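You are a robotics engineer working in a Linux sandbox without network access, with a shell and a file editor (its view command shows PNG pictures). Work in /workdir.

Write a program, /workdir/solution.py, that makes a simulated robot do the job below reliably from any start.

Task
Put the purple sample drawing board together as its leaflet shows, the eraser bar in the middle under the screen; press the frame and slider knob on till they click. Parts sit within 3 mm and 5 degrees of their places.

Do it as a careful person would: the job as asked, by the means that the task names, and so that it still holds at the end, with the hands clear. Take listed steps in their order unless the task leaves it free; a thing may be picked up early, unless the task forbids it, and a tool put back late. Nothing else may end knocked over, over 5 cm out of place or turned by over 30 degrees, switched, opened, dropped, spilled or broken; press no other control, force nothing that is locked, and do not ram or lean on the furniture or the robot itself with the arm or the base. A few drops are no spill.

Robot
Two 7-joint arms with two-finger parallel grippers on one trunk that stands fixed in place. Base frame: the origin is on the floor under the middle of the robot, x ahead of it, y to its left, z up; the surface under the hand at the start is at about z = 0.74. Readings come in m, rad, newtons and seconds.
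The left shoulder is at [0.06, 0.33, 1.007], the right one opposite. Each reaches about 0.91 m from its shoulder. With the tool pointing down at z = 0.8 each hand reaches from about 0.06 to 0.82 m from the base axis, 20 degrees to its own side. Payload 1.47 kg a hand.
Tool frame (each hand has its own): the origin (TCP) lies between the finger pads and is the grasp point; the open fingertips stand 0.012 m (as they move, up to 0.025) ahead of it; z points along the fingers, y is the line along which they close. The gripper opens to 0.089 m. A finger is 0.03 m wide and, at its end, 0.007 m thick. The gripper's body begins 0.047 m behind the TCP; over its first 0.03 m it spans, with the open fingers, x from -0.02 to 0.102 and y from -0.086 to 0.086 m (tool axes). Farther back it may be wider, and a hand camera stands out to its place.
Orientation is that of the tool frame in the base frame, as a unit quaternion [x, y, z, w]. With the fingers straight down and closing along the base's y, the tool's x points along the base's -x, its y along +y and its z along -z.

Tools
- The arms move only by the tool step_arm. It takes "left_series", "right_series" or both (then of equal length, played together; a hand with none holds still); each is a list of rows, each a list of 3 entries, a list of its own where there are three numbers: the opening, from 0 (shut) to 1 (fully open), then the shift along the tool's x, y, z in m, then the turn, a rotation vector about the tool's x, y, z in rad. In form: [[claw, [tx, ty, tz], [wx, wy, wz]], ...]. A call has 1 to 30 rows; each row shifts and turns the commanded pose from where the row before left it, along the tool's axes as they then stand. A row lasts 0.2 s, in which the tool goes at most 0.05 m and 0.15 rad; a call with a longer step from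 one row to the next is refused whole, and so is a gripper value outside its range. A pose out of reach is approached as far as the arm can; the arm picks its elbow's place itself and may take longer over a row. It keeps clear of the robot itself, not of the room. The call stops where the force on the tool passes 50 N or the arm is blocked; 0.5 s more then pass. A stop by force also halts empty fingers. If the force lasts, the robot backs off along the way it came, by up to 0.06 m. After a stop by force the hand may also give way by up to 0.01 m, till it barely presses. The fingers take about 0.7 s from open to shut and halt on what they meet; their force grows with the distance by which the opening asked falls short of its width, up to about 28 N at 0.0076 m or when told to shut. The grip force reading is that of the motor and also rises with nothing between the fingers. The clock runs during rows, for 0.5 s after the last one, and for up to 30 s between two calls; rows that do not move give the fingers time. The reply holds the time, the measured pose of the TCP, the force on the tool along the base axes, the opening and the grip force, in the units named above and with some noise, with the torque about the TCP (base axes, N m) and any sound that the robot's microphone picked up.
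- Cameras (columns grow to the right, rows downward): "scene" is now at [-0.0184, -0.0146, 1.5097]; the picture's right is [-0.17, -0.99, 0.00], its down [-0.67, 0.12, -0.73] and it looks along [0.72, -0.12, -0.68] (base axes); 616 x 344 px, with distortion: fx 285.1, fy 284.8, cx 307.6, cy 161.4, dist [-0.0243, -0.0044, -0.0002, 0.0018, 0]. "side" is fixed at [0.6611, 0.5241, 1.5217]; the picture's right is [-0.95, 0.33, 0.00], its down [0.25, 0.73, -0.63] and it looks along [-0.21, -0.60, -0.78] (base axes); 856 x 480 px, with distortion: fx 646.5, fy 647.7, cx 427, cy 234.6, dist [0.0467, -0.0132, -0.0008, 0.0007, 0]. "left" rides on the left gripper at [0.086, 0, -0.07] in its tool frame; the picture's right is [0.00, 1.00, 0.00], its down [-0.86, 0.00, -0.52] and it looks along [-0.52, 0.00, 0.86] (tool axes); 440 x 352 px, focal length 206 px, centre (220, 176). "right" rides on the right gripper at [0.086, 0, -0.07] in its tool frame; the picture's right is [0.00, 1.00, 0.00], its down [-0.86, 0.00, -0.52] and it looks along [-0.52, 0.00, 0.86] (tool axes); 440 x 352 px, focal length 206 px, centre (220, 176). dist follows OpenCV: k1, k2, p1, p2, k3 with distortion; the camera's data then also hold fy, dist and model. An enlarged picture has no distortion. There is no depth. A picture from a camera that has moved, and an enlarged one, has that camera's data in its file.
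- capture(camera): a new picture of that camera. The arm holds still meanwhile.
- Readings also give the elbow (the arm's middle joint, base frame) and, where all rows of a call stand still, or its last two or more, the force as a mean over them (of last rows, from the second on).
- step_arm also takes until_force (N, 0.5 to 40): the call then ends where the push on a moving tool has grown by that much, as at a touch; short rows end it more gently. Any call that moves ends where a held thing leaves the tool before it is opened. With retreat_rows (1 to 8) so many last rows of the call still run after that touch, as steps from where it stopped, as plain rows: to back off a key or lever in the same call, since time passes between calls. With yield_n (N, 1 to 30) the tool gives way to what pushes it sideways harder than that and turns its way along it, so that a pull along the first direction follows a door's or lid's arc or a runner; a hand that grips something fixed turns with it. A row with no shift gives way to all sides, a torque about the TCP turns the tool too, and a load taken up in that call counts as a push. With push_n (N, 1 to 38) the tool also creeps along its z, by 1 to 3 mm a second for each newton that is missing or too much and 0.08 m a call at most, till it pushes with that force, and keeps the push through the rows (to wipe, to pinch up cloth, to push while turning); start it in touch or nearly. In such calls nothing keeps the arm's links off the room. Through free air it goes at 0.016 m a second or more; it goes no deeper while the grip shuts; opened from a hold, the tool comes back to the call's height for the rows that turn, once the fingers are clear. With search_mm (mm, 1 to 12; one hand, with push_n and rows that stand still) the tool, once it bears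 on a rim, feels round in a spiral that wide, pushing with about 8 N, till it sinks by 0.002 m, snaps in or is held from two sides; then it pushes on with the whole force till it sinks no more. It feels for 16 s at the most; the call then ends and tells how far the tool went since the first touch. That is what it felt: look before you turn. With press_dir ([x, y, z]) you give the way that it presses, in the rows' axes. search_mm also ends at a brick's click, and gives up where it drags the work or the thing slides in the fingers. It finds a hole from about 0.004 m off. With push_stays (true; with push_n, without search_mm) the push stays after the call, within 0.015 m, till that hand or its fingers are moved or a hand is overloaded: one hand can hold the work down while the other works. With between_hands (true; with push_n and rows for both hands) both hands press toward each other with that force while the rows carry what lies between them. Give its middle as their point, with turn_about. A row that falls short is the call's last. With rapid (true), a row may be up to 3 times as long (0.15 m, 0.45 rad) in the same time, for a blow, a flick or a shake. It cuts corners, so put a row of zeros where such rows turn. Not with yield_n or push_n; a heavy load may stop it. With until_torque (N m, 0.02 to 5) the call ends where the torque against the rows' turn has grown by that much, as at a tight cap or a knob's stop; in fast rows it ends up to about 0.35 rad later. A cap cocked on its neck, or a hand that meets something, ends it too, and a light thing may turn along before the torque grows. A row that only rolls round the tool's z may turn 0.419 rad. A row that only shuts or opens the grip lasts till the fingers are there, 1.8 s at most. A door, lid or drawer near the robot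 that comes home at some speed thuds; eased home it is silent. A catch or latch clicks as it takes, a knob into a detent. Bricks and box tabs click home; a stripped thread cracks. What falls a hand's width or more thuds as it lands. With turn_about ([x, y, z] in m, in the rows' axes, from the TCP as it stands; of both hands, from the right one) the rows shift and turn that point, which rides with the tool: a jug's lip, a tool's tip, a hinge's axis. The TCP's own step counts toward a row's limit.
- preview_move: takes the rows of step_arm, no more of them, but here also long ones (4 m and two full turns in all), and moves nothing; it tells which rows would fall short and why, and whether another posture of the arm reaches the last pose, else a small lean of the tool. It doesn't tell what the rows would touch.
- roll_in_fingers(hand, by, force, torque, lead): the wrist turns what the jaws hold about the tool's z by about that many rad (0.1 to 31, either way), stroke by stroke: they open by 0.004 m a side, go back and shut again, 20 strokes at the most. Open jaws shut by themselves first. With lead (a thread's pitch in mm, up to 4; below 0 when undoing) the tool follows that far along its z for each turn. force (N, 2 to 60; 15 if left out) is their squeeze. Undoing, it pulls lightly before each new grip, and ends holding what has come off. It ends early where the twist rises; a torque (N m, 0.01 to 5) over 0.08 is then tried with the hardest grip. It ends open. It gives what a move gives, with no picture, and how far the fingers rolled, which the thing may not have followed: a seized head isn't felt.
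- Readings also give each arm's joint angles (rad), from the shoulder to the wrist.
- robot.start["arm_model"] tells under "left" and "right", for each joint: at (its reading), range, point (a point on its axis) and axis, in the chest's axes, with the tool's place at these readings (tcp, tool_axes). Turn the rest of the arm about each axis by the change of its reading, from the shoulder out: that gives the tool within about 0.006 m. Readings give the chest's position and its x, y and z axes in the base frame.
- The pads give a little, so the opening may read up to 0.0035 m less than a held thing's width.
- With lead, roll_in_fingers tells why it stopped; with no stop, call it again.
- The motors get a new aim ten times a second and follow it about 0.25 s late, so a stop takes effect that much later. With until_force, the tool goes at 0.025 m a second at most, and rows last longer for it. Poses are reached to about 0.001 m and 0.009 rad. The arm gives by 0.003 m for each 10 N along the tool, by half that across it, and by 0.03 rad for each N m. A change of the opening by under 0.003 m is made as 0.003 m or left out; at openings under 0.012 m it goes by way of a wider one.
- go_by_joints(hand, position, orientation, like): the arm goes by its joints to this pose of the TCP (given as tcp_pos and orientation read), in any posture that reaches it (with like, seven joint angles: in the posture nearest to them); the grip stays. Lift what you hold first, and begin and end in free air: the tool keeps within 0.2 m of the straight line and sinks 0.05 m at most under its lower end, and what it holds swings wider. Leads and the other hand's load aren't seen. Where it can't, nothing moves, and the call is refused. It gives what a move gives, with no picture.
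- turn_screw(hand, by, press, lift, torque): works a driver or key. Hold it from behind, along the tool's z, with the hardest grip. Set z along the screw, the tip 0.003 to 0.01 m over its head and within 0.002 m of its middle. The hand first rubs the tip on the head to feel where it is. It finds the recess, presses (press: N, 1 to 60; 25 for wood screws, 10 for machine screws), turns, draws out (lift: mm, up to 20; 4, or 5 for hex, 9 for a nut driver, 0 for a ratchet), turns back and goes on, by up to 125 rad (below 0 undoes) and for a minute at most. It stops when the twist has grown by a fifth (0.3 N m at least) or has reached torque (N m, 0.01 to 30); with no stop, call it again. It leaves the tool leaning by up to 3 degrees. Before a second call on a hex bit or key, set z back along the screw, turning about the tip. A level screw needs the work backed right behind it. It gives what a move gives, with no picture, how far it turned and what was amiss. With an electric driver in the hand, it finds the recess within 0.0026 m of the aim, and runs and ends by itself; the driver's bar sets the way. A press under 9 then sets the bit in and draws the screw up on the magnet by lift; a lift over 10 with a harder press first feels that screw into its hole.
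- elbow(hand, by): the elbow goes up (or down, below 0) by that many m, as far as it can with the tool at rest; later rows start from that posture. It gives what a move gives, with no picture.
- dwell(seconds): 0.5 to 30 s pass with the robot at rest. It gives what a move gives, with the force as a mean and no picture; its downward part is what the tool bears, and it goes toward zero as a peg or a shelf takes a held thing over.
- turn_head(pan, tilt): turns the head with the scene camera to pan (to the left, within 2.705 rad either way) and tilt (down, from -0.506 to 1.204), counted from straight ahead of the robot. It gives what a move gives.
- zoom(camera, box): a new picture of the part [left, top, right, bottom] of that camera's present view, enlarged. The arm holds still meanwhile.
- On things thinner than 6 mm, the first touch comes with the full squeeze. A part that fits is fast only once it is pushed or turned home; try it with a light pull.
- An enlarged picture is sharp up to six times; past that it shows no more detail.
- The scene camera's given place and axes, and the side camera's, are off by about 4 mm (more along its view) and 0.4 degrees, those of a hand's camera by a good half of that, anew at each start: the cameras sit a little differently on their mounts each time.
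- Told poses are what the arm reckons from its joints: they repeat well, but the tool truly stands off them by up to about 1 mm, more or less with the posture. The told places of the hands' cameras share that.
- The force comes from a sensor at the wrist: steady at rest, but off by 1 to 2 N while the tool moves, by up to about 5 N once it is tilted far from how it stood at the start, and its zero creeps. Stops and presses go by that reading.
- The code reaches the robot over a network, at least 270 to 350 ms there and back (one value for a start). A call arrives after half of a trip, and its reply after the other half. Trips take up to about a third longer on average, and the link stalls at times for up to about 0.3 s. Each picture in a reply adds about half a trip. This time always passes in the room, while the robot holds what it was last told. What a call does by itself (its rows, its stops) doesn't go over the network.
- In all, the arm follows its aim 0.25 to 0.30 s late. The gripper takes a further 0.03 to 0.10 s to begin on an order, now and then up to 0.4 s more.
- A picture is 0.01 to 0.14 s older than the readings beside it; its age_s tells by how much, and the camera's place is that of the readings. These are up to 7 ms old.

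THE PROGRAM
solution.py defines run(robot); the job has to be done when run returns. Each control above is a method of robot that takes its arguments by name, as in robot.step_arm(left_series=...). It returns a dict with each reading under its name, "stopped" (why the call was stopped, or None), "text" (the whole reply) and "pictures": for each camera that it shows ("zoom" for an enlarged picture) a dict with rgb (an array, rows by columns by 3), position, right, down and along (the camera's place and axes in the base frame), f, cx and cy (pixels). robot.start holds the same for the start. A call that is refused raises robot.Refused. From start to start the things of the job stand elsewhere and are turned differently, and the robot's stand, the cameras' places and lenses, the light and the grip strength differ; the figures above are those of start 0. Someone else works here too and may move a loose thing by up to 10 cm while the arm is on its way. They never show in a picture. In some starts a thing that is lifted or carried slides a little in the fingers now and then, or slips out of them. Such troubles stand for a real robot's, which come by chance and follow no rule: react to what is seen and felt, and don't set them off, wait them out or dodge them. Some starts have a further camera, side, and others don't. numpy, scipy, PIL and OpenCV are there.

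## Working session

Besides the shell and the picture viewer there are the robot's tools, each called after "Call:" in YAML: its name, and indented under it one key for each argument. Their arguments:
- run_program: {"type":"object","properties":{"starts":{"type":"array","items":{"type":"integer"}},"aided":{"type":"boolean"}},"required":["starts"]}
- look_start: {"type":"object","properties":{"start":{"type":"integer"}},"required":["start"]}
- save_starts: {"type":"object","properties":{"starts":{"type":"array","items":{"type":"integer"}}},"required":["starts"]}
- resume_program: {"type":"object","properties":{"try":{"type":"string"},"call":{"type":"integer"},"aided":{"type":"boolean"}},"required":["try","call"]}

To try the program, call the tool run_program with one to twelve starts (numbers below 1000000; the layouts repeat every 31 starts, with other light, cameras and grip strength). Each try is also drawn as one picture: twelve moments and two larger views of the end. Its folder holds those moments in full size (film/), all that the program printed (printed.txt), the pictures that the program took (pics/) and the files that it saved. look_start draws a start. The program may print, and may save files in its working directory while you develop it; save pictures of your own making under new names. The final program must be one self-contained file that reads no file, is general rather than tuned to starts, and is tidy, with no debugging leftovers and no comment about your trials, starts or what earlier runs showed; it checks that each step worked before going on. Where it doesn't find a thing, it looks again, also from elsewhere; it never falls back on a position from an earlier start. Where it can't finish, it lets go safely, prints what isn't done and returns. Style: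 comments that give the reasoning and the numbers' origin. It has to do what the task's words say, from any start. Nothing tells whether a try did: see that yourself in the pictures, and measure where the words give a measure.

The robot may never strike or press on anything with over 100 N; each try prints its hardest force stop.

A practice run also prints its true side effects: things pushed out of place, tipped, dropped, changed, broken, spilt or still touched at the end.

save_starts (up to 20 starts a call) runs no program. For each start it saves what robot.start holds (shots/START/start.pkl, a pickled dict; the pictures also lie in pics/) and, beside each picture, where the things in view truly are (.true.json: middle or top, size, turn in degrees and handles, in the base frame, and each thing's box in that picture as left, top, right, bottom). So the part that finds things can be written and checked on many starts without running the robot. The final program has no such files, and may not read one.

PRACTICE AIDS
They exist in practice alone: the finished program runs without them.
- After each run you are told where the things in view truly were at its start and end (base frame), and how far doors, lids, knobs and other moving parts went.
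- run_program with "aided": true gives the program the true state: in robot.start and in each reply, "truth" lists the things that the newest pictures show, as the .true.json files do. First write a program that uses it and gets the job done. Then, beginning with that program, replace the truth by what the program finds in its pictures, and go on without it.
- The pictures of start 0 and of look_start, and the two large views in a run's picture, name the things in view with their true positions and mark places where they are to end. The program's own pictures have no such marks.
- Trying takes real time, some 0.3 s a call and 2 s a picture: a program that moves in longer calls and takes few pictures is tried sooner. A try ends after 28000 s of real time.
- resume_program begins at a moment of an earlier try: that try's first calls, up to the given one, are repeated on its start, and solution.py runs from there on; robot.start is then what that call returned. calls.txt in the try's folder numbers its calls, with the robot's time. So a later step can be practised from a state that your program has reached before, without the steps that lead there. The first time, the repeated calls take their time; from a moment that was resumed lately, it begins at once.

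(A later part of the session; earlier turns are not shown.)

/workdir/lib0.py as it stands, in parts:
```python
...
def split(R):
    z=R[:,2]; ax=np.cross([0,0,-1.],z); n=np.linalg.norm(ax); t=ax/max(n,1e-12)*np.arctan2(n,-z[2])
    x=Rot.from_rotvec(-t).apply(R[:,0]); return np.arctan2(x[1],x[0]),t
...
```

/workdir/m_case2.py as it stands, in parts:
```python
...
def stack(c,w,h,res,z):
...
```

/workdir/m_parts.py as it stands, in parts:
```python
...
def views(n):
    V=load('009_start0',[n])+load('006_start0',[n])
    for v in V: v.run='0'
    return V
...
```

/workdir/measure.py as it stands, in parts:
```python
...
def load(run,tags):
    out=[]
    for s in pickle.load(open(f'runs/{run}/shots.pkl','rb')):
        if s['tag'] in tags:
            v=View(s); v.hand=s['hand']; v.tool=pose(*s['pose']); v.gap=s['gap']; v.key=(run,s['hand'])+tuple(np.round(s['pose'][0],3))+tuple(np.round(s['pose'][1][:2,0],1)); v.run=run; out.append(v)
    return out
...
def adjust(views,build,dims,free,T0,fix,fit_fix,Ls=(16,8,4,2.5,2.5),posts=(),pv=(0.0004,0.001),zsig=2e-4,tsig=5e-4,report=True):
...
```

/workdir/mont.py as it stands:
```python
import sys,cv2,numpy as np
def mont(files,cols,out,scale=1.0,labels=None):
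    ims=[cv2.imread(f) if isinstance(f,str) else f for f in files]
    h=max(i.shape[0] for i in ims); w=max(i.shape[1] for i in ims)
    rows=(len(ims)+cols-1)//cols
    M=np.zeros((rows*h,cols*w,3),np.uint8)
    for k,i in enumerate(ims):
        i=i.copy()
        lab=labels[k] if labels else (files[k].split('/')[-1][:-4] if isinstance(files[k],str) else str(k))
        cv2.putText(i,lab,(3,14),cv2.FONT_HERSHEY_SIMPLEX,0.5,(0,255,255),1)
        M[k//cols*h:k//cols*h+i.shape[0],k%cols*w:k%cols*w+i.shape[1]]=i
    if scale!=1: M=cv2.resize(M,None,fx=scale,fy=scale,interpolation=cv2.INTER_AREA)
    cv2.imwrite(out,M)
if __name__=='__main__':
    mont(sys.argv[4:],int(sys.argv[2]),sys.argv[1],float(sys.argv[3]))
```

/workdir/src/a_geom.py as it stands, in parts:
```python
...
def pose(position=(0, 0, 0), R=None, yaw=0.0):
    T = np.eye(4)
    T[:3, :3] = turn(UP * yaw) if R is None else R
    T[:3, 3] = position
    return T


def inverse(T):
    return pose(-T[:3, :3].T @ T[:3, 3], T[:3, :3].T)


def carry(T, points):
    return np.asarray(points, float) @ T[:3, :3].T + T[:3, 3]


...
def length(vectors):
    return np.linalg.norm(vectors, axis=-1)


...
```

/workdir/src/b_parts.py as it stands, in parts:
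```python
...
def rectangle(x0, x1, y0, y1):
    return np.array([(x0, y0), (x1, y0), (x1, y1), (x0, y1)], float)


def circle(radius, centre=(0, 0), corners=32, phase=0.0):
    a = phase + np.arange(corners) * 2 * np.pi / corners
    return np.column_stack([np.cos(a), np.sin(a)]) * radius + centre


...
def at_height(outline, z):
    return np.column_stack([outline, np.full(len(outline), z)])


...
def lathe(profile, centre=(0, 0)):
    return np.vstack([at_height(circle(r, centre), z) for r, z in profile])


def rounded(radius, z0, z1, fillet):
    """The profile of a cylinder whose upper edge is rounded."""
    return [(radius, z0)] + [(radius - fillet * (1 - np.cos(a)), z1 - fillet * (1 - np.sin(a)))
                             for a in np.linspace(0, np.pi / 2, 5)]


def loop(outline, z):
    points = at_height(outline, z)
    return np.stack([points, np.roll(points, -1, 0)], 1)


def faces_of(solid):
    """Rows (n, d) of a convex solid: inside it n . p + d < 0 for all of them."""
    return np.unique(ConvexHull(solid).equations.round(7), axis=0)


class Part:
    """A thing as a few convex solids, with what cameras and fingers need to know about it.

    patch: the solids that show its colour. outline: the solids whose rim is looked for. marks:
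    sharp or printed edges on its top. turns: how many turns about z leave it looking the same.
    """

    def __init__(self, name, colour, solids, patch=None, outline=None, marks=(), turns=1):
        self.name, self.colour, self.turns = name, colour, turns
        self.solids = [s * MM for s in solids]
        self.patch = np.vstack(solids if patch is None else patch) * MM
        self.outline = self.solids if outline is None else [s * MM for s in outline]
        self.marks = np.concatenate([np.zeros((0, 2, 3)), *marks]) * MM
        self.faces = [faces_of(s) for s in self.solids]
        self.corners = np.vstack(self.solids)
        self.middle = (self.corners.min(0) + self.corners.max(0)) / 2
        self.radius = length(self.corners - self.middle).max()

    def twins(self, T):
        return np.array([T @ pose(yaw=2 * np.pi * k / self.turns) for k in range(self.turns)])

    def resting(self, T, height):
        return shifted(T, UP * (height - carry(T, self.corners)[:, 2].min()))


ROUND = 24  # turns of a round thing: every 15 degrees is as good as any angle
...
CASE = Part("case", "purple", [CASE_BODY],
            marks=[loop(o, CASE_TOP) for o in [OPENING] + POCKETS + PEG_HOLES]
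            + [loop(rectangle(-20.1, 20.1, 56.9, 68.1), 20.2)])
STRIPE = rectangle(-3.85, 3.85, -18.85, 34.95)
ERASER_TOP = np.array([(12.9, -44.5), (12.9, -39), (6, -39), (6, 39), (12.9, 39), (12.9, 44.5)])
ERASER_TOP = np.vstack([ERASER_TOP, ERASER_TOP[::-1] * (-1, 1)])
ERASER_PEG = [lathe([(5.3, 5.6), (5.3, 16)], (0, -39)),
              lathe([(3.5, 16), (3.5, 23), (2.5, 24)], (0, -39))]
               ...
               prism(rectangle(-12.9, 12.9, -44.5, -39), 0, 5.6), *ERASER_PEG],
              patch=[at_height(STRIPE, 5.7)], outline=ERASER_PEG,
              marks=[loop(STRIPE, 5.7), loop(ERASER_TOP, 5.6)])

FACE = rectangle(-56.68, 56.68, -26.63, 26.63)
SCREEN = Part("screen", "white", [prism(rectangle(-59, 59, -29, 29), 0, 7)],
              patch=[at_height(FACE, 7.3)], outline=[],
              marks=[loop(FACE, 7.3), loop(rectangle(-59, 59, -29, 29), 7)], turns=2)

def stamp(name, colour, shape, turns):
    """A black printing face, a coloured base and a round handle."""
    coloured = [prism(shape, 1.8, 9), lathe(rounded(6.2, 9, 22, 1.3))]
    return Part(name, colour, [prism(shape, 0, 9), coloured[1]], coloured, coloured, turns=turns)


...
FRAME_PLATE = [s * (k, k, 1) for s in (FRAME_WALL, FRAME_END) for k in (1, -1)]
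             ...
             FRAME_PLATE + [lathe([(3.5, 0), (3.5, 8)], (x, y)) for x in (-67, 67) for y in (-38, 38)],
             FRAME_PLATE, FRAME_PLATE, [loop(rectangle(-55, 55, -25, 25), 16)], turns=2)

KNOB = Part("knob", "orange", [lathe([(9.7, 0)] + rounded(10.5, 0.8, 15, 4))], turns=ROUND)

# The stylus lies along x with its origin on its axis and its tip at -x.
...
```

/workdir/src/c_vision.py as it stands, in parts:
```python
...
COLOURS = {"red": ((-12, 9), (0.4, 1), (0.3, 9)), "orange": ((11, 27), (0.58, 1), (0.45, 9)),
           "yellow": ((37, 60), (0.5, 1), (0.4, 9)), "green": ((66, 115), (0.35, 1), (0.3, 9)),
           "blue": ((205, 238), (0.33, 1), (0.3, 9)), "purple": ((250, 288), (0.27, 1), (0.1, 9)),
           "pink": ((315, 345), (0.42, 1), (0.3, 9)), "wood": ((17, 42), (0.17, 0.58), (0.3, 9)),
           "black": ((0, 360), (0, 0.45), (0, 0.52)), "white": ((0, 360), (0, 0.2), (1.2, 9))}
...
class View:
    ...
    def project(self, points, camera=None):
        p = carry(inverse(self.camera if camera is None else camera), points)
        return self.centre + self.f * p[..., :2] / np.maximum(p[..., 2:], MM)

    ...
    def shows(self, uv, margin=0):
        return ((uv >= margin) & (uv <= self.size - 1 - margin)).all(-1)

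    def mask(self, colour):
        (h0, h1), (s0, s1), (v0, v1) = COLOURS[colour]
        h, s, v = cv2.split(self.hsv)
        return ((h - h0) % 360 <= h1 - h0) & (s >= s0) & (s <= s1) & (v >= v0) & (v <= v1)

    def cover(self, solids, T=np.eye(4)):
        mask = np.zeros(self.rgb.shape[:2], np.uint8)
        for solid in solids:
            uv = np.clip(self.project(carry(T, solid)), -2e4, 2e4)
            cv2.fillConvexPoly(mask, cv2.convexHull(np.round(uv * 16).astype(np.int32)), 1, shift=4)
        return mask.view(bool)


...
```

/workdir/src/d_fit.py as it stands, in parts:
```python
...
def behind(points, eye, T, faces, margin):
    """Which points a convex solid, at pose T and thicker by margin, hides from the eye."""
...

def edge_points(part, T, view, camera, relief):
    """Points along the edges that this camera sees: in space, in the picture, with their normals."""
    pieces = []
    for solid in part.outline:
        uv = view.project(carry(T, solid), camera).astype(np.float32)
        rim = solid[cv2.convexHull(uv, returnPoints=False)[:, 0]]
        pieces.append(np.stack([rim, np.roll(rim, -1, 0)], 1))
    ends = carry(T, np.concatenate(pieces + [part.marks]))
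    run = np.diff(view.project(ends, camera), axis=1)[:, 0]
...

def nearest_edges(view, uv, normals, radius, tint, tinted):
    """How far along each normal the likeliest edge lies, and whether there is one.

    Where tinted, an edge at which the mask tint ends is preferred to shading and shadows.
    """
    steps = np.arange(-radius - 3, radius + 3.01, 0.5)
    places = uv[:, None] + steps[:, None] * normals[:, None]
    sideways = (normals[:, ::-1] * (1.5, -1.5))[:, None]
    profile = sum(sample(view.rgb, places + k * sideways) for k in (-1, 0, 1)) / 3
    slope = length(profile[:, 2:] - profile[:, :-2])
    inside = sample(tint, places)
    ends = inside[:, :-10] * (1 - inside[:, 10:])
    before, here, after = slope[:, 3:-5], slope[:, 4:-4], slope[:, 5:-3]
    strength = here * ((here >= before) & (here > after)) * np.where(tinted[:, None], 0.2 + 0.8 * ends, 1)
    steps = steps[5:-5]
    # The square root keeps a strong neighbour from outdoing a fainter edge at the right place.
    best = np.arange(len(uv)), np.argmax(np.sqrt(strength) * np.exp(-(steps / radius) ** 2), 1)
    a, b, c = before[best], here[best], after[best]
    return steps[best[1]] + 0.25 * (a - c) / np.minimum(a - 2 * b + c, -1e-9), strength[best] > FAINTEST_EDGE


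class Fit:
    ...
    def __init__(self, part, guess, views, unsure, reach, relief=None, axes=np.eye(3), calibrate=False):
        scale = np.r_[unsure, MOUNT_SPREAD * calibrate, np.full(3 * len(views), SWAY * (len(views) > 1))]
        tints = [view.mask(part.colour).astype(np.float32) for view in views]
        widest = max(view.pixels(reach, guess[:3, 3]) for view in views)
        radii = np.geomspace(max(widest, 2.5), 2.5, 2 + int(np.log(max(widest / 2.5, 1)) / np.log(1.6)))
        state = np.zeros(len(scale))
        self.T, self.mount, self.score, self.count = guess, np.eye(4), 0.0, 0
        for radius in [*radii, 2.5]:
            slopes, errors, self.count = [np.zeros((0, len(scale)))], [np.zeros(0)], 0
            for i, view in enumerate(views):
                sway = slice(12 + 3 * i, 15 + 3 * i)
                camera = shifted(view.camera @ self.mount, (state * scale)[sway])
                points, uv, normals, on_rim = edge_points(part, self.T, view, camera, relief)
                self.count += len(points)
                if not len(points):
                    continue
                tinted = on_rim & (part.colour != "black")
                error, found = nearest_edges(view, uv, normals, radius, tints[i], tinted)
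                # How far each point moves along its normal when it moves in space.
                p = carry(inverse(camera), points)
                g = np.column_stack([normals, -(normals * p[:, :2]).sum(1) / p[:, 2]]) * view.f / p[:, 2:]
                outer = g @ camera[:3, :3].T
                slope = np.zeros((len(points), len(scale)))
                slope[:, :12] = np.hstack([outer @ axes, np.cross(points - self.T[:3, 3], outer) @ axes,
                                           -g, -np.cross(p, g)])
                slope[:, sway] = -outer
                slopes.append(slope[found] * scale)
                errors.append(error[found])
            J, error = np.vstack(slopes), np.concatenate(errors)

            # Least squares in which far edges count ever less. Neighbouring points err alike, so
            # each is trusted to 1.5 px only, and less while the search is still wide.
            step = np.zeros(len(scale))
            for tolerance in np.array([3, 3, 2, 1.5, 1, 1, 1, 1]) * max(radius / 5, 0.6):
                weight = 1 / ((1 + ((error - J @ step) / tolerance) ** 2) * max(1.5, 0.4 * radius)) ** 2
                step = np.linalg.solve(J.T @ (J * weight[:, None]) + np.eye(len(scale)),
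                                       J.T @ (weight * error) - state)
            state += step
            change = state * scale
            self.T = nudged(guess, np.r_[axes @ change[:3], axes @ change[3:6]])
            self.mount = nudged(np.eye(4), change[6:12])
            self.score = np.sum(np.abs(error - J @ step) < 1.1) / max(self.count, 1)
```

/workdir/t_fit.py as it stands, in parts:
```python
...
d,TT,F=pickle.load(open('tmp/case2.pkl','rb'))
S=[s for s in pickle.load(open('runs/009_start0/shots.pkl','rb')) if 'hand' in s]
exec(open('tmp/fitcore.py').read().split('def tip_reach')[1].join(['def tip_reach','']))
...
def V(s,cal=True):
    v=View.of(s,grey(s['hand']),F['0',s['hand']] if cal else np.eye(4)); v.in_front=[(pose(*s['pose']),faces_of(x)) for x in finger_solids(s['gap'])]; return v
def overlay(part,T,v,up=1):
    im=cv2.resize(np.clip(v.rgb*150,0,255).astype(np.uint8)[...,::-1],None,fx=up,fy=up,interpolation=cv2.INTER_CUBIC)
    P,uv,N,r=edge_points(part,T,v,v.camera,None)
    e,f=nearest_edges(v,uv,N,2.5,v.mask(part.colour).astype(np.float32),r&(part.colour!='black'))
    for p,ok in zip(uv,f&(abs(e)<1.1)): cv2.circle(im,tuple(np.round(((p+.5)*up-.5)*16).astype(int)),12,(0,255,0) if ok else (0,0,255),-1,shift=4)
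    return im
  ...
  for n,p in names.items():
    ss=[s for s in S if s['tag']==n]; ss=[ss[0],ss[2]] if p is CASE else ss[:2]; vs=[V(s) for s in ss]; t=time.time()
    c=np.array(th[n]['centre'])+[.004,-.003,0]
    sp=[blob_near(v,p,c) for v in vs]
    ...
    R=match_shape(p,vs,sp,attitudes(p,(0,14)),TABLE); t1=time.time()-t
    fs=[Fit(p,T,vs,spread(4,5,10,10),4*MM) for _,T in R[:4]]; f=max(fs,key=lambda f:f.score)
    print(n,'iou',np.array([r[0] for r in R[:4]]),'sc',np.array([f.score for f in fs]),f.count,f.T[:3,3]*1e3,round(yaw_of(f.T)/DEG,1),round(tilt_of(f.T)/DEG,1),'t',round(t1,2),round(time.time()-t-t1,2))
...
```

View /workdir/tmp/m.png

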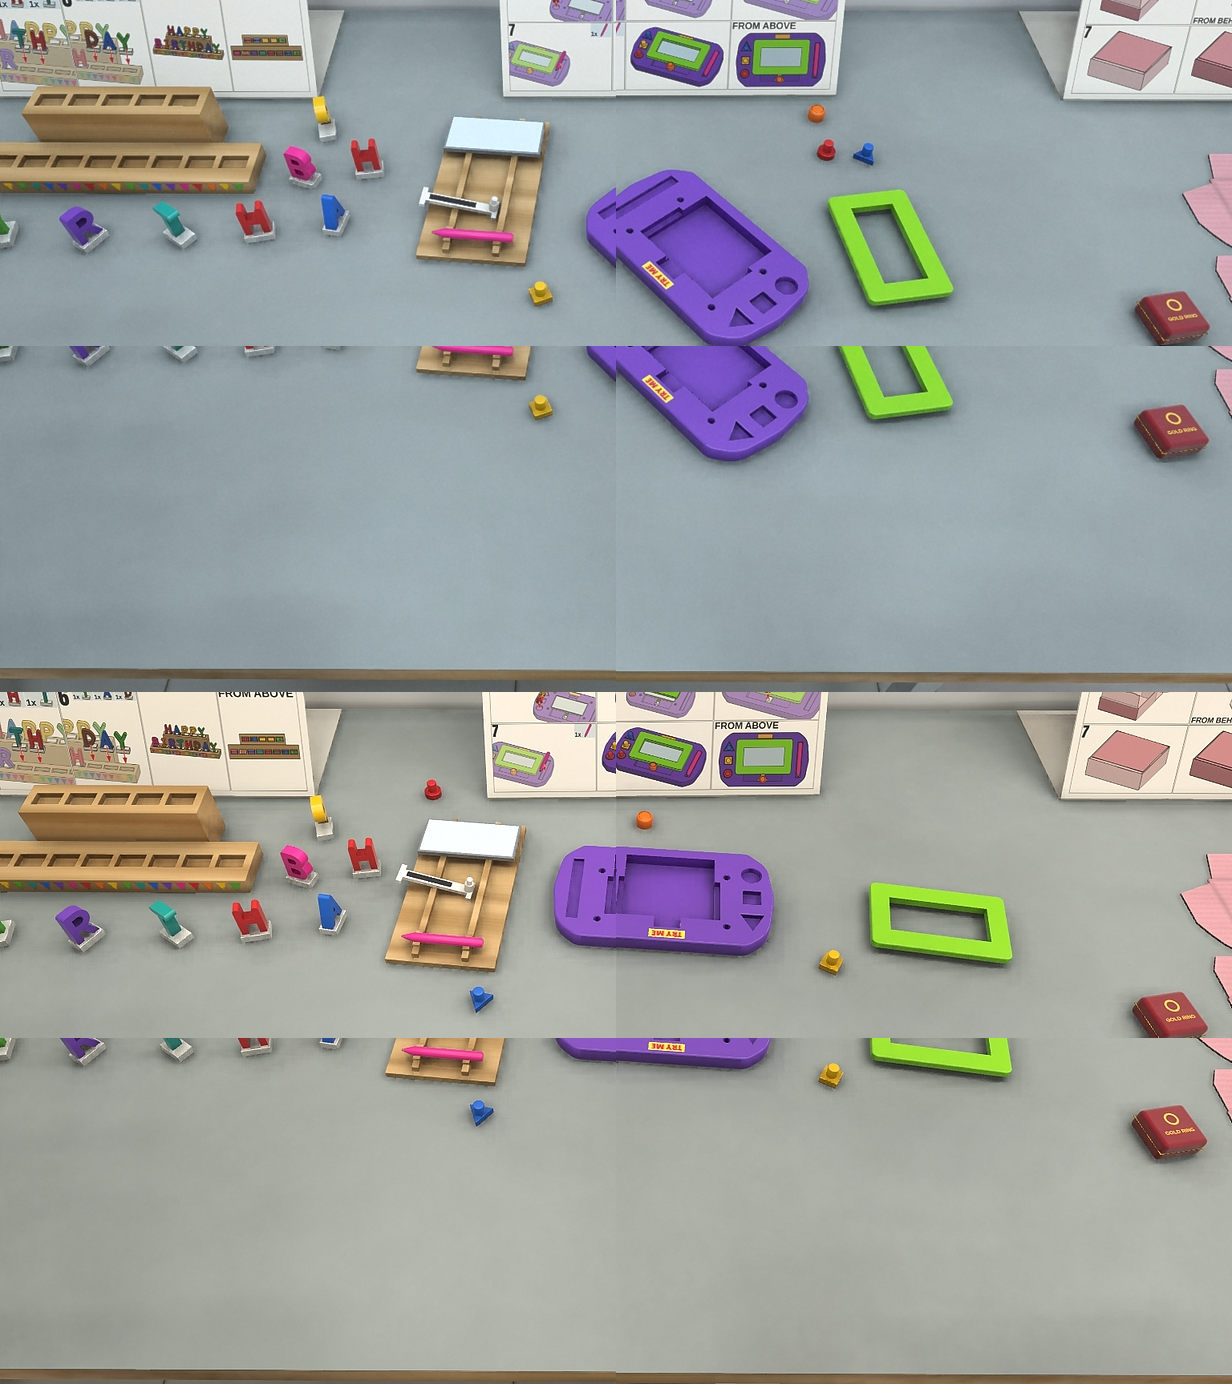

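```bash
cd /workdir && python3 - <<'E'
s=open('t_fit.py').read()
s=s.replace("    fs=[Fit(","    if p is CASE: R=[(1,pose([.609,-.088,.74],yaw=-1.55))]\n    fs=[Fit(")
open('t_fit.py','w').write(s)
E
python3 t_fit.py
```

```text
drawing board case iou [1] sc [0.89] 858 [607.6  -90.28 740.07] -89.9 0.1 t 0.14 0.21
eraser bar iou [0.81 0.8  0.8  0.79] sc [0.88 0.87 0.67 0.66] 650 [501.37  91.21 740.27] 169.5 0.4 t 0.16 0.34
screen panel iou [0.89 0.89 0.86 0.86] sc [0.54 0.81 0.44 0.54] 895 [725.72 112.86 755.72] 89.3 3.9 t 0.04 0.3
triangle shape stamp iou [0.93 0.89 0.89 0.87] sc [0.96 0.96 0.96 0.96] 357 [ 476.01 -154.2   740.03] 19.3 0.4 t 0.03 0.38
square shape stamp iou [0.97 0.94 0.94 0.93] sc [0.75 0.74 0.74 0.76] 356 [508.61 220.73 738.76] 46.2 3.4 t 0.03 0.38Traceback (most recent call last):
  File "/workdir/t_fit.py", line 28, in <module>
    R=match_shape(p,vs,sp,attitudes(p,(0,14)),TABLE); t1=time.time()-t
  File "<string>", line 53, in match_shape
IndexError: list index out of range
```

```bash
cd /workdir && python3 - <<'E'
s=open('t_fit.py').read()
s=s.replace("    c=np.array(th[n]","    if not vs: continue\n    c=np.array(th[n]")
s=s.replace("S=[s for s in pickle.load(open('runs/009_start0/shots.pkl','rb')) if 'hand' in s]","S=[s for r in ('009','006') for s in pickle.load(open(f'runs/{r}_start0/shots.pkl','rb')) if 'hand' in s]")
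open('t_fit.py','w').write(s)
E
python3 t_fit.py
```

```text
drawing board case iou [1] sc [0.89] 858 [607.6  -90.28 740.07] -89.9 0.1 t 0.11 0.11
eraser bar iou [0.81 0.8  0.8  0.79] sc [0.88 0.87 0.67 0.66] 650 [501.37  91.21 740.27] 169.5 0.4 t 0.07 0.32
screen panel iou [0.89 0.89 0.86 0.86] sc [0.54 0.81 0.44 0.54] 895 [725.72 112.86 755.72] 89.3 3.9 t 0.04 0.3
triangle shape stamp iou [0.93 0.89 0.89 0.87] sc [0.96 0.96 0.96 0.96] 357 [ 476.01 -154.2   740.03] 19.3 0.4 t 0.04 0.37
square shape stamp iou [0.97 0.94 0.94 0.93] sc [0.75 0.74 0.74 0.76] 356 [508.61 220.73 738.76] 46.2 3.4 t 0.03 0.37
round shape stamp iou [0.97 0.93 0.93 0.92] sc [0.91 0.91 0.91 0.9 ] 205 [741.6    7.61 738.33] 1.4 1.3 t 0.01 0.25
screen frame iou [0.84 0.77 0.77 0.77] sc [0.5  0.16 0.31 0.42] 1181 [ 531.95 -291.98  744.27] 4.1 6.7 t 0.08 0.56
slider knob iou [0.98 0.95 0.95 0.95] sc [0.79 0.78 0.79 0.78] 296 [ 742.12 -261.17  740.16] 1.3 0.4 t 0.01 0.29
drawing stylus iou [0.83 0.83 0.83 0.81] sc [0.93 0.93 0.92 0.75] 347 [565.31 115.16 761.06] -90.6 6.3 t 0.09 0.21
```

View /workdir/tmp/m.png

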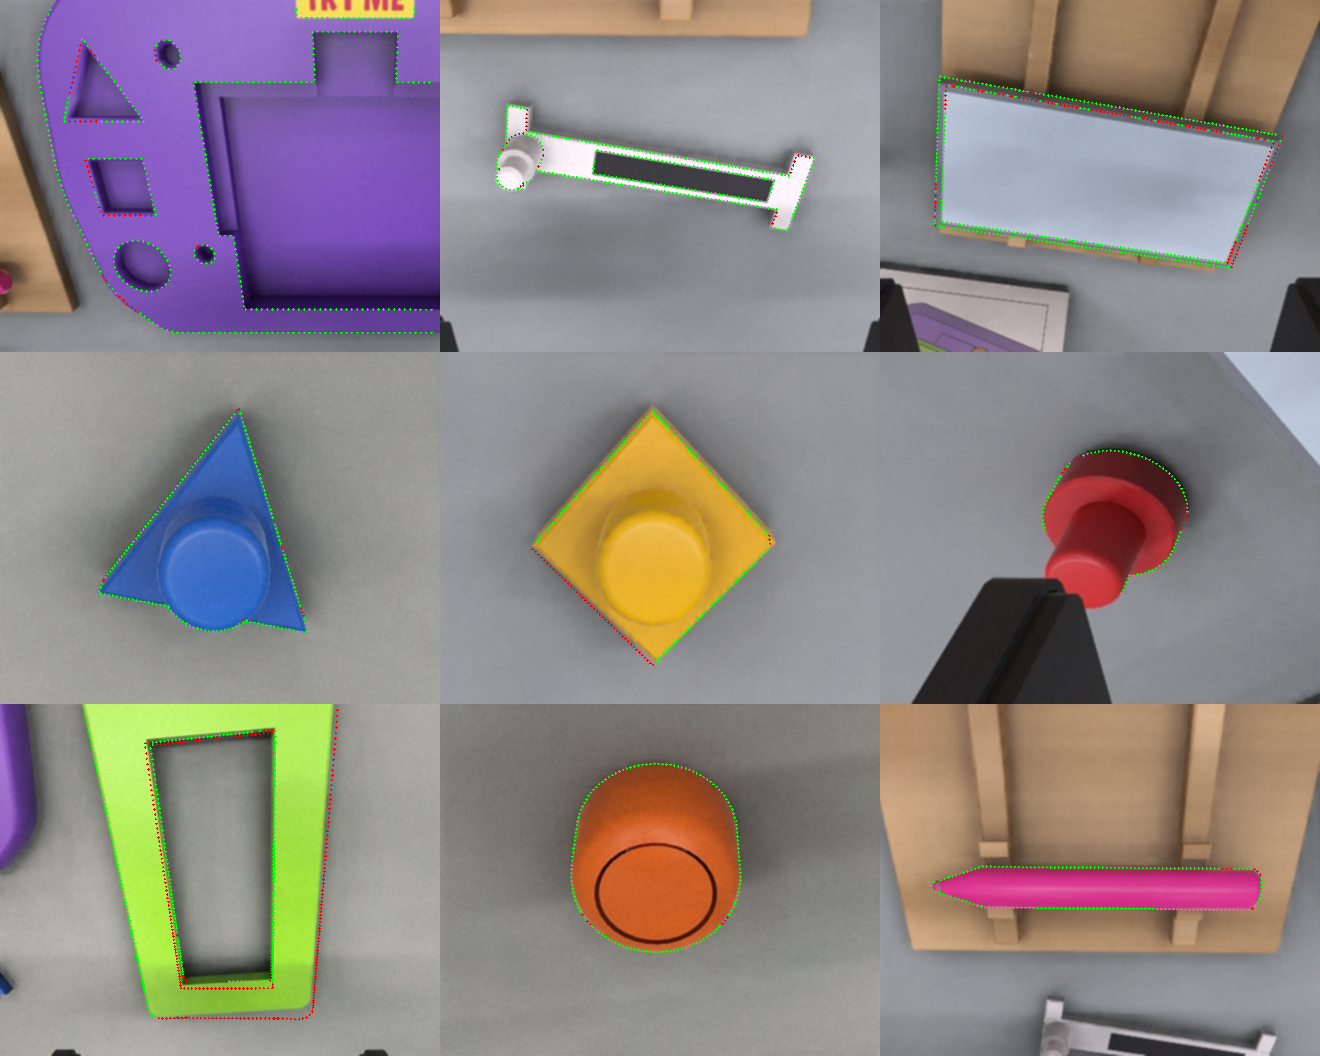

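```bash
cd /workdir && python3 - <<'E'
s=open('src/b_parts.py').read()
a=s.index('class Part:'); b=s.index('    def twins')
s=s[:a]+'''class Part:
    """A thing as a few convex solids, with what the cameras need to know about it.

    tinted: the solids that show its colour. posts: others whose rim can be seen. marks: sharp or
    printed edges on its top. turns: how many turns about z leave it looking the same.
    """

    def __init__(self, name, colour, solids, tinted=None, posts=(), marks=(), turns=1):
        self.name, self.colour, self.turns = name, colour, turns
        self.solids = [s * MM for s in solids]
        self.tinted = [s * MM for s in tinted or solids]
        self.posts = [s * MM for s in posts]
        self.marks = np.concatenate([np.zeros((0, 2, 3)), *marks]) * MM
        self.faces = [faces_of(s) for s in self.solids]
        self.patch, self.corners = np.vstack(self.tinted), np.vstack(self.solids)
        self.middle = (self.corners.min(0) + self.corners.max(0)) / 2
        self.radius = length(self.corners - self.middle).max()

'''+s[b:]
s=s.replace('''              patch=[at_height(STRIPE, 5.7)], outline=ERASER_PEG,
              marks=[loop(STRIPE, 5.7), loop(ERASER_TOP, 5.6)])''','''              [at_height(STRIPE, 5.7)], ERASER_PEG, [loop(ERASER_TOP, 5.6)])''')
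s=s.replace('''              patch=[at_height(FACE, 7.3)], outline=[],
              marks=[loop(FACE, 7.3), loop(rectangle(-59, 59, -29, 29), 7)], turns=2)''','''              [at_height(FACE, 7.3)], marks=[loop(rectangle(-59, 59, -29, 29), 7)], turns=2)''')
s=s.replace("coloured, coloured, turns=turns)","coloured,\n                marks=[loop(shape, 9)], turns=turns)")
s=s.replace("FRAME_PLATE, FRAME_PLATE, [loop","FRAME_PLATE, marks=[loop")
s=s.replace("rounded(10.5, 0.8, 15, 4))], turns=ROUND)","rounded(10.5, 0.8, 15, 4))],\n            marks=[loop(circle(r), 14.95) for r in (7, 7.6)], turns=ROUND)")
open('src/b_parts.py','w').write(s)

s=open('src/c_vision.py').read()
s=s.replace('''    def cover(self''','''    def tint(self, colour):
        """A picture that falls by 1 or more where the colour ends."""
        if colour in ("white", "black"):
            return self.hsv[..., 2] * (4 if colour == "white" else -2)
        return self.mask(colour).astype(np.float32)

    def cover(self''')
open('src/c_vision.py','w').write(s)

s=open('src/d_fit.py').read()
a=s.index('def edge_points'); b=s.index('def nearest_edges')
s=s[:a]+'''def rim(solid, T, view, camera):
    """The edges of a convex solid that bound it in the picture, as pairs of corners."""
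    uv = view.project(carry(T, solid), camera).astype(np.float32)
    corners = solid[cv2.convexHull(uv, returnPoints=False)[:, 0]]
    return np.stack([corners, np.roll(corners, -1, 0)], 1)


def edge_points(part, T, view, camera, relief):
    """Points along the edges that the camera sees.

    Returns them in space and in the picture, their normals, and which bound the part's colour.
    """
    groups = [part.tinted, part.posts]
    pieces = [[rim(solid, T, view, camera) for solid in group] for group in groups] + [[part.marks]]
    kinds = np.concatenate([np.full(len(p), kind) for kind, group in enumerate(pieces) for p in group])
    ends = carry(T, np.concatenate(sum(pieces, [])))
    run = np.diff(view.project(ends, camera), axis=1)[:, 0]
    lengths = np.maximum(length(run), 1e-9)
    total = np.cumsum(lengths)
    along = np.arange(0, total[-1], max(4, total[-1] / 1200))
    k = np.searchsorted(total, along)
    points = ends[k, 1] + ((total[k] - along) / lengths[k])[:, None] * (ends[k, 0] - ends[k, 1])
    uv = view.project(points, camera)
    normals = run[k][:, ::-1] * (1, -1) / lengths[k, None]

    seen = view.shows(uv, 5)
    # A solid's rim is no edge where the next solid of its group goes on beyond it.
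    column, row = np.clip(np.round(uv + 2.5 * normals).astype(int), 0, view.size - 1).T
    for kind, group in enumerate(groups):
        seen &= ~((kinds[k] == kind) & view.cover(group, view.camera @ inverse(camera) @ T)[row, column])
    if part is CASE:  # its sides draw in toward the foot, so only their upper edge is sure
        seen &= points[:, 2] > TABLE + 17 * MM
    eye = camera[:3, 3]
    for solid_pose, faces, margin in ([(T, faces, -0.3 * MM) for faces in part.faces]
                                      + [(*solid, 1.5 * MM) for solid in view.in_front]):
        seen[seen] = ~behind(points[seen], eye, solid_pose, faces, margin)
    if relief is not None:
        seen &= ~relief.hides(points, eye)
    return points[seen], uv[seen], normals[seen], kinds[k][seen] == 0


'''+s[b:]
s=s.replace("ends = inside[:, :-10] * (1 - inside[:, 10:])","ends = np.clip(inside[:, :-10] - inside[:, 10:], 0, 1)")
s=s.replace("0.2 + 0.8 * ends","0.1 + 0.9 * ends")
s=s.replace("an edge at which the mask tint ends is preferred","an edge at which the part's tint ends is preferred")
s=s.replace("tints = [view.mask(part.colour).astype(np.float32) for view in views]","tints = [view.tint(part.colour) for view in views]")
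s=s.replace("points, uv, normals, on_rim = edge_points","points, uv, normals, tinted = edge_points")
s=s.replace('''                tinted = on_rim & (part.colour != "black")\n''','')
s=s.replace("slopes, errors, self.count = [np.zeros((0, len(scale)))], [np.zeros(0)], 0","rows, self.count = [np.zeros((0, len(scale) + 2))], 0")
s=s.replace('''                slopes.append(slope[found] * scale)
                errors.append(error[found])
            J, error = np.vstack(slopes), np.concatenate(errors)
''','''                # In a wide search only the edges of the colour can't be taken for one another.
                trust = np.where(tinted | (part is CASE), 1, (2.5 / radius) ** 2)
                rows.append(np.column_stack([error, trust, slope * scale])[found])
            rows = np.vstack(rows)
            error, trust, J = rows[:, 0], rows[:, 1], rows[:, 2:]
''')
s=s.replace("weight = 1 / ((1 +","weight = trust / ((1 +")
open('src/d_fit.py','w').write(s)
s=open('t_fit.py').read()
s=s.replace("v.mask(part.colour).astype(np.float32),r&(part.colour!='black')","v.tint(part.colour),r")
s=s.replace("ss=[ss[0],ss[2]] if p is CASE else ss[:2];","ss=[ss[0],ss[2]] if p is CASE else ss[int(sys.argv[1]):][:2];")
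open('t_fit.py','w').write(s)
E
python3 t_fit.py 2; python3 t_fit.py 1;  python3 t_fit.py 0; python3 - <<'E'
import sys; sys.argv=['',0]
exec(open('/workdir/t_fit.py').read().split("if __name__")[0])
s=[s for s in S if s['tag']=='square shape stamp'][0]; v=V(s)
print(v.hsv[120,135:160].T); print(v.rgb[120,135:160].T)
E
```

```text
drawing board case iou [1] sc [0.9] 1142 [607.6  -90.28 740.08] -89.9 0.1 t 0.2 0.22
eraser bar iou [0.8  0.79 0.79 0.78] sc [0.6  0.59 0.9  0.6 ] 642 [501.37  91.73 740.02] 169.7 0.5 t 0.15 0.43
screen panel iou [0.91 0.89 0.89 0.87] sc [0.93 0.89 0.93 0.93] 895 [726.52 112.63 755.79] 89.3 0.1 t 0.11 0.6
triangle shape stamp iou [0.94 0.91 0.89 0.89] sc [0.94 0.94 0.94 0.94] 557 [ 476.38 -153.17  740.9 ] 19.4 0.7 t 0.08 0.95
square shape stamp iou [0.98 0.92 0.91 0.91] sc [0.87 0.87 0.87 0.88] 567 [509.32 220.32 739.56] 46.1 0.6 t 0.08 0.59
screen frame iou [0.88 0.8  0.79 0.77] sc [0.9  0.9  0.49 0.9 ] 1008 [ 532.99 -290.27  739.5 ] 4.1 0.2 t 0.08 0.47
slider knob iou [0.98 0.95 0.95 0.94] sc [0.62 0.63 0.63 0.62] 690 [ 742.4  -260.94  740.49] 3.0 0.4 t 0.01 0.55
drawing stylus iou [0.86 0.86 0.86 0.78] sc [0.7  0.7  0.68 0.87] 283 [565.3  115.19 761.15] -90.7 3.0 t 0.09 0.21
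drawing board case iou [1] sc [0.9] 1142 [607.6  -90.28 740.08] -89.9 0.1 t 0.17 0.23
eraser bar iou [0.78 0.77 0.74 0.74] sc [0.69 0.9  0.89 0.69] 657 [501.2   91.75 739.91] 169.6 0.1 t 0.18 0.42
screen panel iou [0.91 0.91 0.88 0.87] sc [0.89 0.89 0.74 0.89] 874 [726.26 112.78 755.89] 89.3 0.3 t 0.04 0.31
triangle shape stamp iou [0.94 0.9  0.89 0.88] sc [0.87 0.86 0.87 0.87] 589 [ 475.96 -153.7   739.83] 19.1 1.1 t 0.04 0.51
square shape stamp iou [0.98 0.92 0.92 0.9 ] sc [0.77 0.76 0.76 0.76] 584 [509.22 220.67 739.8 ] 46.1 0.3 t 0.05 0.52
round shape stamp iou [0.98 0.93 0.92 0.92] sc [0.86 0.76 0.75 0.86] 195 [741.97   7.18 737.83] 2.3 0.9 t 0.01 0.17
screen frame iou [0.92 0.87 0.87 0.83] sc [0.93 0.93 0.93 0.93] 1104 [ 533.18 -290.43  739.54] 4.1 0.2 t 0.09 0.51
slider knob iou [0.98 0.95 0.95 0.94] sc [0.62 0.43 0.42 0.59] 695 [ 742.2  -261.27  739.9 ] 1.3 0.5 t 0.01 0.54
drawing stylus iou [0.77 0.77 0.77 0.77] sc [0.75 0.74 0.74 0.92] 321 [565.41 115.39 760.99] -90.7 15.2 t 0.09 0.22
drawing board case iou [1] sc [0.9] 1142 [607.6  -90.28 740.08] -89.9 0.1 t 0.21 0.22
eraser bar iou [0.81 0.8  0.8  0.79] sc [0.88 0.87 0.68 0.68] 648 [501.38  91.2  740.29] 169.5 0.6 t 0.17 0.64
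screen panel iou [0.89 0.89 0.86 0.86] sc [0.8  0.81 0.93 0.93] 891 [726.16 112.87 755.8 ] 89.3 0.1 t 0.09 0.58
triangle shape stamp iou [0.93 0.89 0.89 0.87] sc [0.9 0.9 0.9 0.9] 617 [ 476.   -154.18  740.08] 19.3 0.8 t 0.03 0.49
square shape stamp iou [0.97 0.94 0.94 0.93] sc [0.84 0.83 0.83 0.84] 644 [509.03 220.7  739.71] 46.0 0.6 t 0.03 0.53
round shape stamp iou [0.97 0.93 0.93 0.92] sc [0.89 0.89 0.9  0.89] 349 [742.13   6.8  737.6 ] -0.0 1.2 t 0.01 0.31
screen frame iou [0.84 0.77 0.77 0.77] sc [0.93 0.48 0.93 0.93] 1150 [ 533.24 -290.7   739.8 ] 4.1 0.3 t 0.08 0.54
slider knob iou [0.98 0.95 0.95 0.95] sc [0.72 0.72 0.72 0.72] 639 [ 742.32 -261.08  739.48] 1.5 0.4 t 0.01 0.5
drawing stylus iou [0.83 0.83 0.83 0.81] sc [0.92 0.92 0.92 0.76] 348 [565.31 115.13 761.02] -90.6 14.4 t 0.08 0.22
[[261.84 265.09 269.04 260.98 247.62 255.83 260.25 255.95 249.72 245.53 246.11 249.4  266.17  10.28  34.49  39.41  38.02  36.48  35.94  36.47  37.69
   38.97  39.93  41.    42.1 ]
 [  0.01   0.02   0.02   0.02   0.02   0.02   0.02   0.02   0.02   0.02   0.02   0.02   0.02   0.02   0.08   0.16   0.24   0.3    0.35   0.42   0.49
    0.57   0.65   0.73   0.8 ]
 [  0.75   0.75   0.73   0.71   0.7    0.7    0.7    0.69   0.68   0.67   0.67   0.66   0.64   0.63   0.63   0.66   0.76   0.86   0.93   0.96   0.99
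    1.07   1.17   1.26   1.29]]
[[0.74 0.74 0.73 0.71 0.69 0.69 0.69 0.68 0.67 0.66 0.65 0.65 0.63 0.63 0.63 0.66 0.76 0.86 0.93 0.96 0.99 1.07 1.17 1.26 1.29]
 [0.74 0.73 0.72 0.7  0.69 0.68 0.68 0.68 0.66 0.65 0.65 0.64 0.63 0.62 0.61 0.63 0.69 0.76 0.8  0.8  0.81 0.85 0.92 0.97 0.99]
 [0.75 0.75 0.73 0.71 0.7  0.7  0.7  0.69 0.68 0.67 0.67 0.66 0.64 0.61 0.58 0.55 0.57 0.6  0.6  0.56 0.5  0.45 0.41 0.34 0.26]]
```

```bash
cd /workdir && python3 - <<'E'
s=open('src/c_vision.py').read()
s=s.replace('''        if colour in ("white", "black"):
            return self.hsv[..., 2] * (4 if colour == "white" else -2)
        return self.mask(colour).astype(np.float32)
''','''        h, s, v = cv2.split(self.hsv)
        if colour in ("white", "black"):
            return v * (4 if colour == "white" else -2)
        h0, h1 = COLOURS[colour][0]  # sides seen at a glancing angle keep their hue but look pale
        return np.clip(s / 0.3, 0, 1) * ((h - h0 + 4) % 360 <= h1 - h0 + 8)
''')
open('src/c_vision.py','w').write(s)
E
cat > tmp/k.py <<'E'
import sys; sys.path.insert(0,'.'); sys.argv=['','']
exec(open('m_parts.py').read().split('ims=[]')[0])
def knob(d):
    globals().update(d)
    return [lathe(rounded(R,0,H,f0,f1))],dict(r=loop(at_height(circle(ro),zo)),i=loop(at_height(circle(ri),zi)))
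V=views('slider knob'); print(len(V))
D=dict(R=10.5,H=15,f0=.8,f1=4,ro=7.6,zo=14.8,ri=7,zi=15)
dd,TT,_=adjust(V,knob,D,list(D),{'0':pose([.7423,-.2611,.74])},F,False,Ls=(6,4,3,2.5,2.5,2.5),pv=(0.0003,0.0005),zsig=1e-4)
mont([overlay(V[i],TT['0'],knob(dd),(),2)[100:600,150:750] for i in (0,1)],2,'tmp/m.png',labels=['']*4)
E
python3 tmp/k.py
```

```text
5
n 1288 median 0.099 in 0.97 pose dev mm/mrad [0.15 0.1  0.16 0.05 0.08 0.03]
{'R': 10.56, 'H': 15.65, 'f0': 0.77, 'f1': 4.88, 'ro': 7.48, 'zo': 14.81, 'ri': 6.95, 'zi': 14.62}
0 [ 742.45 -261.06  740.02] 3.04 0.01
```

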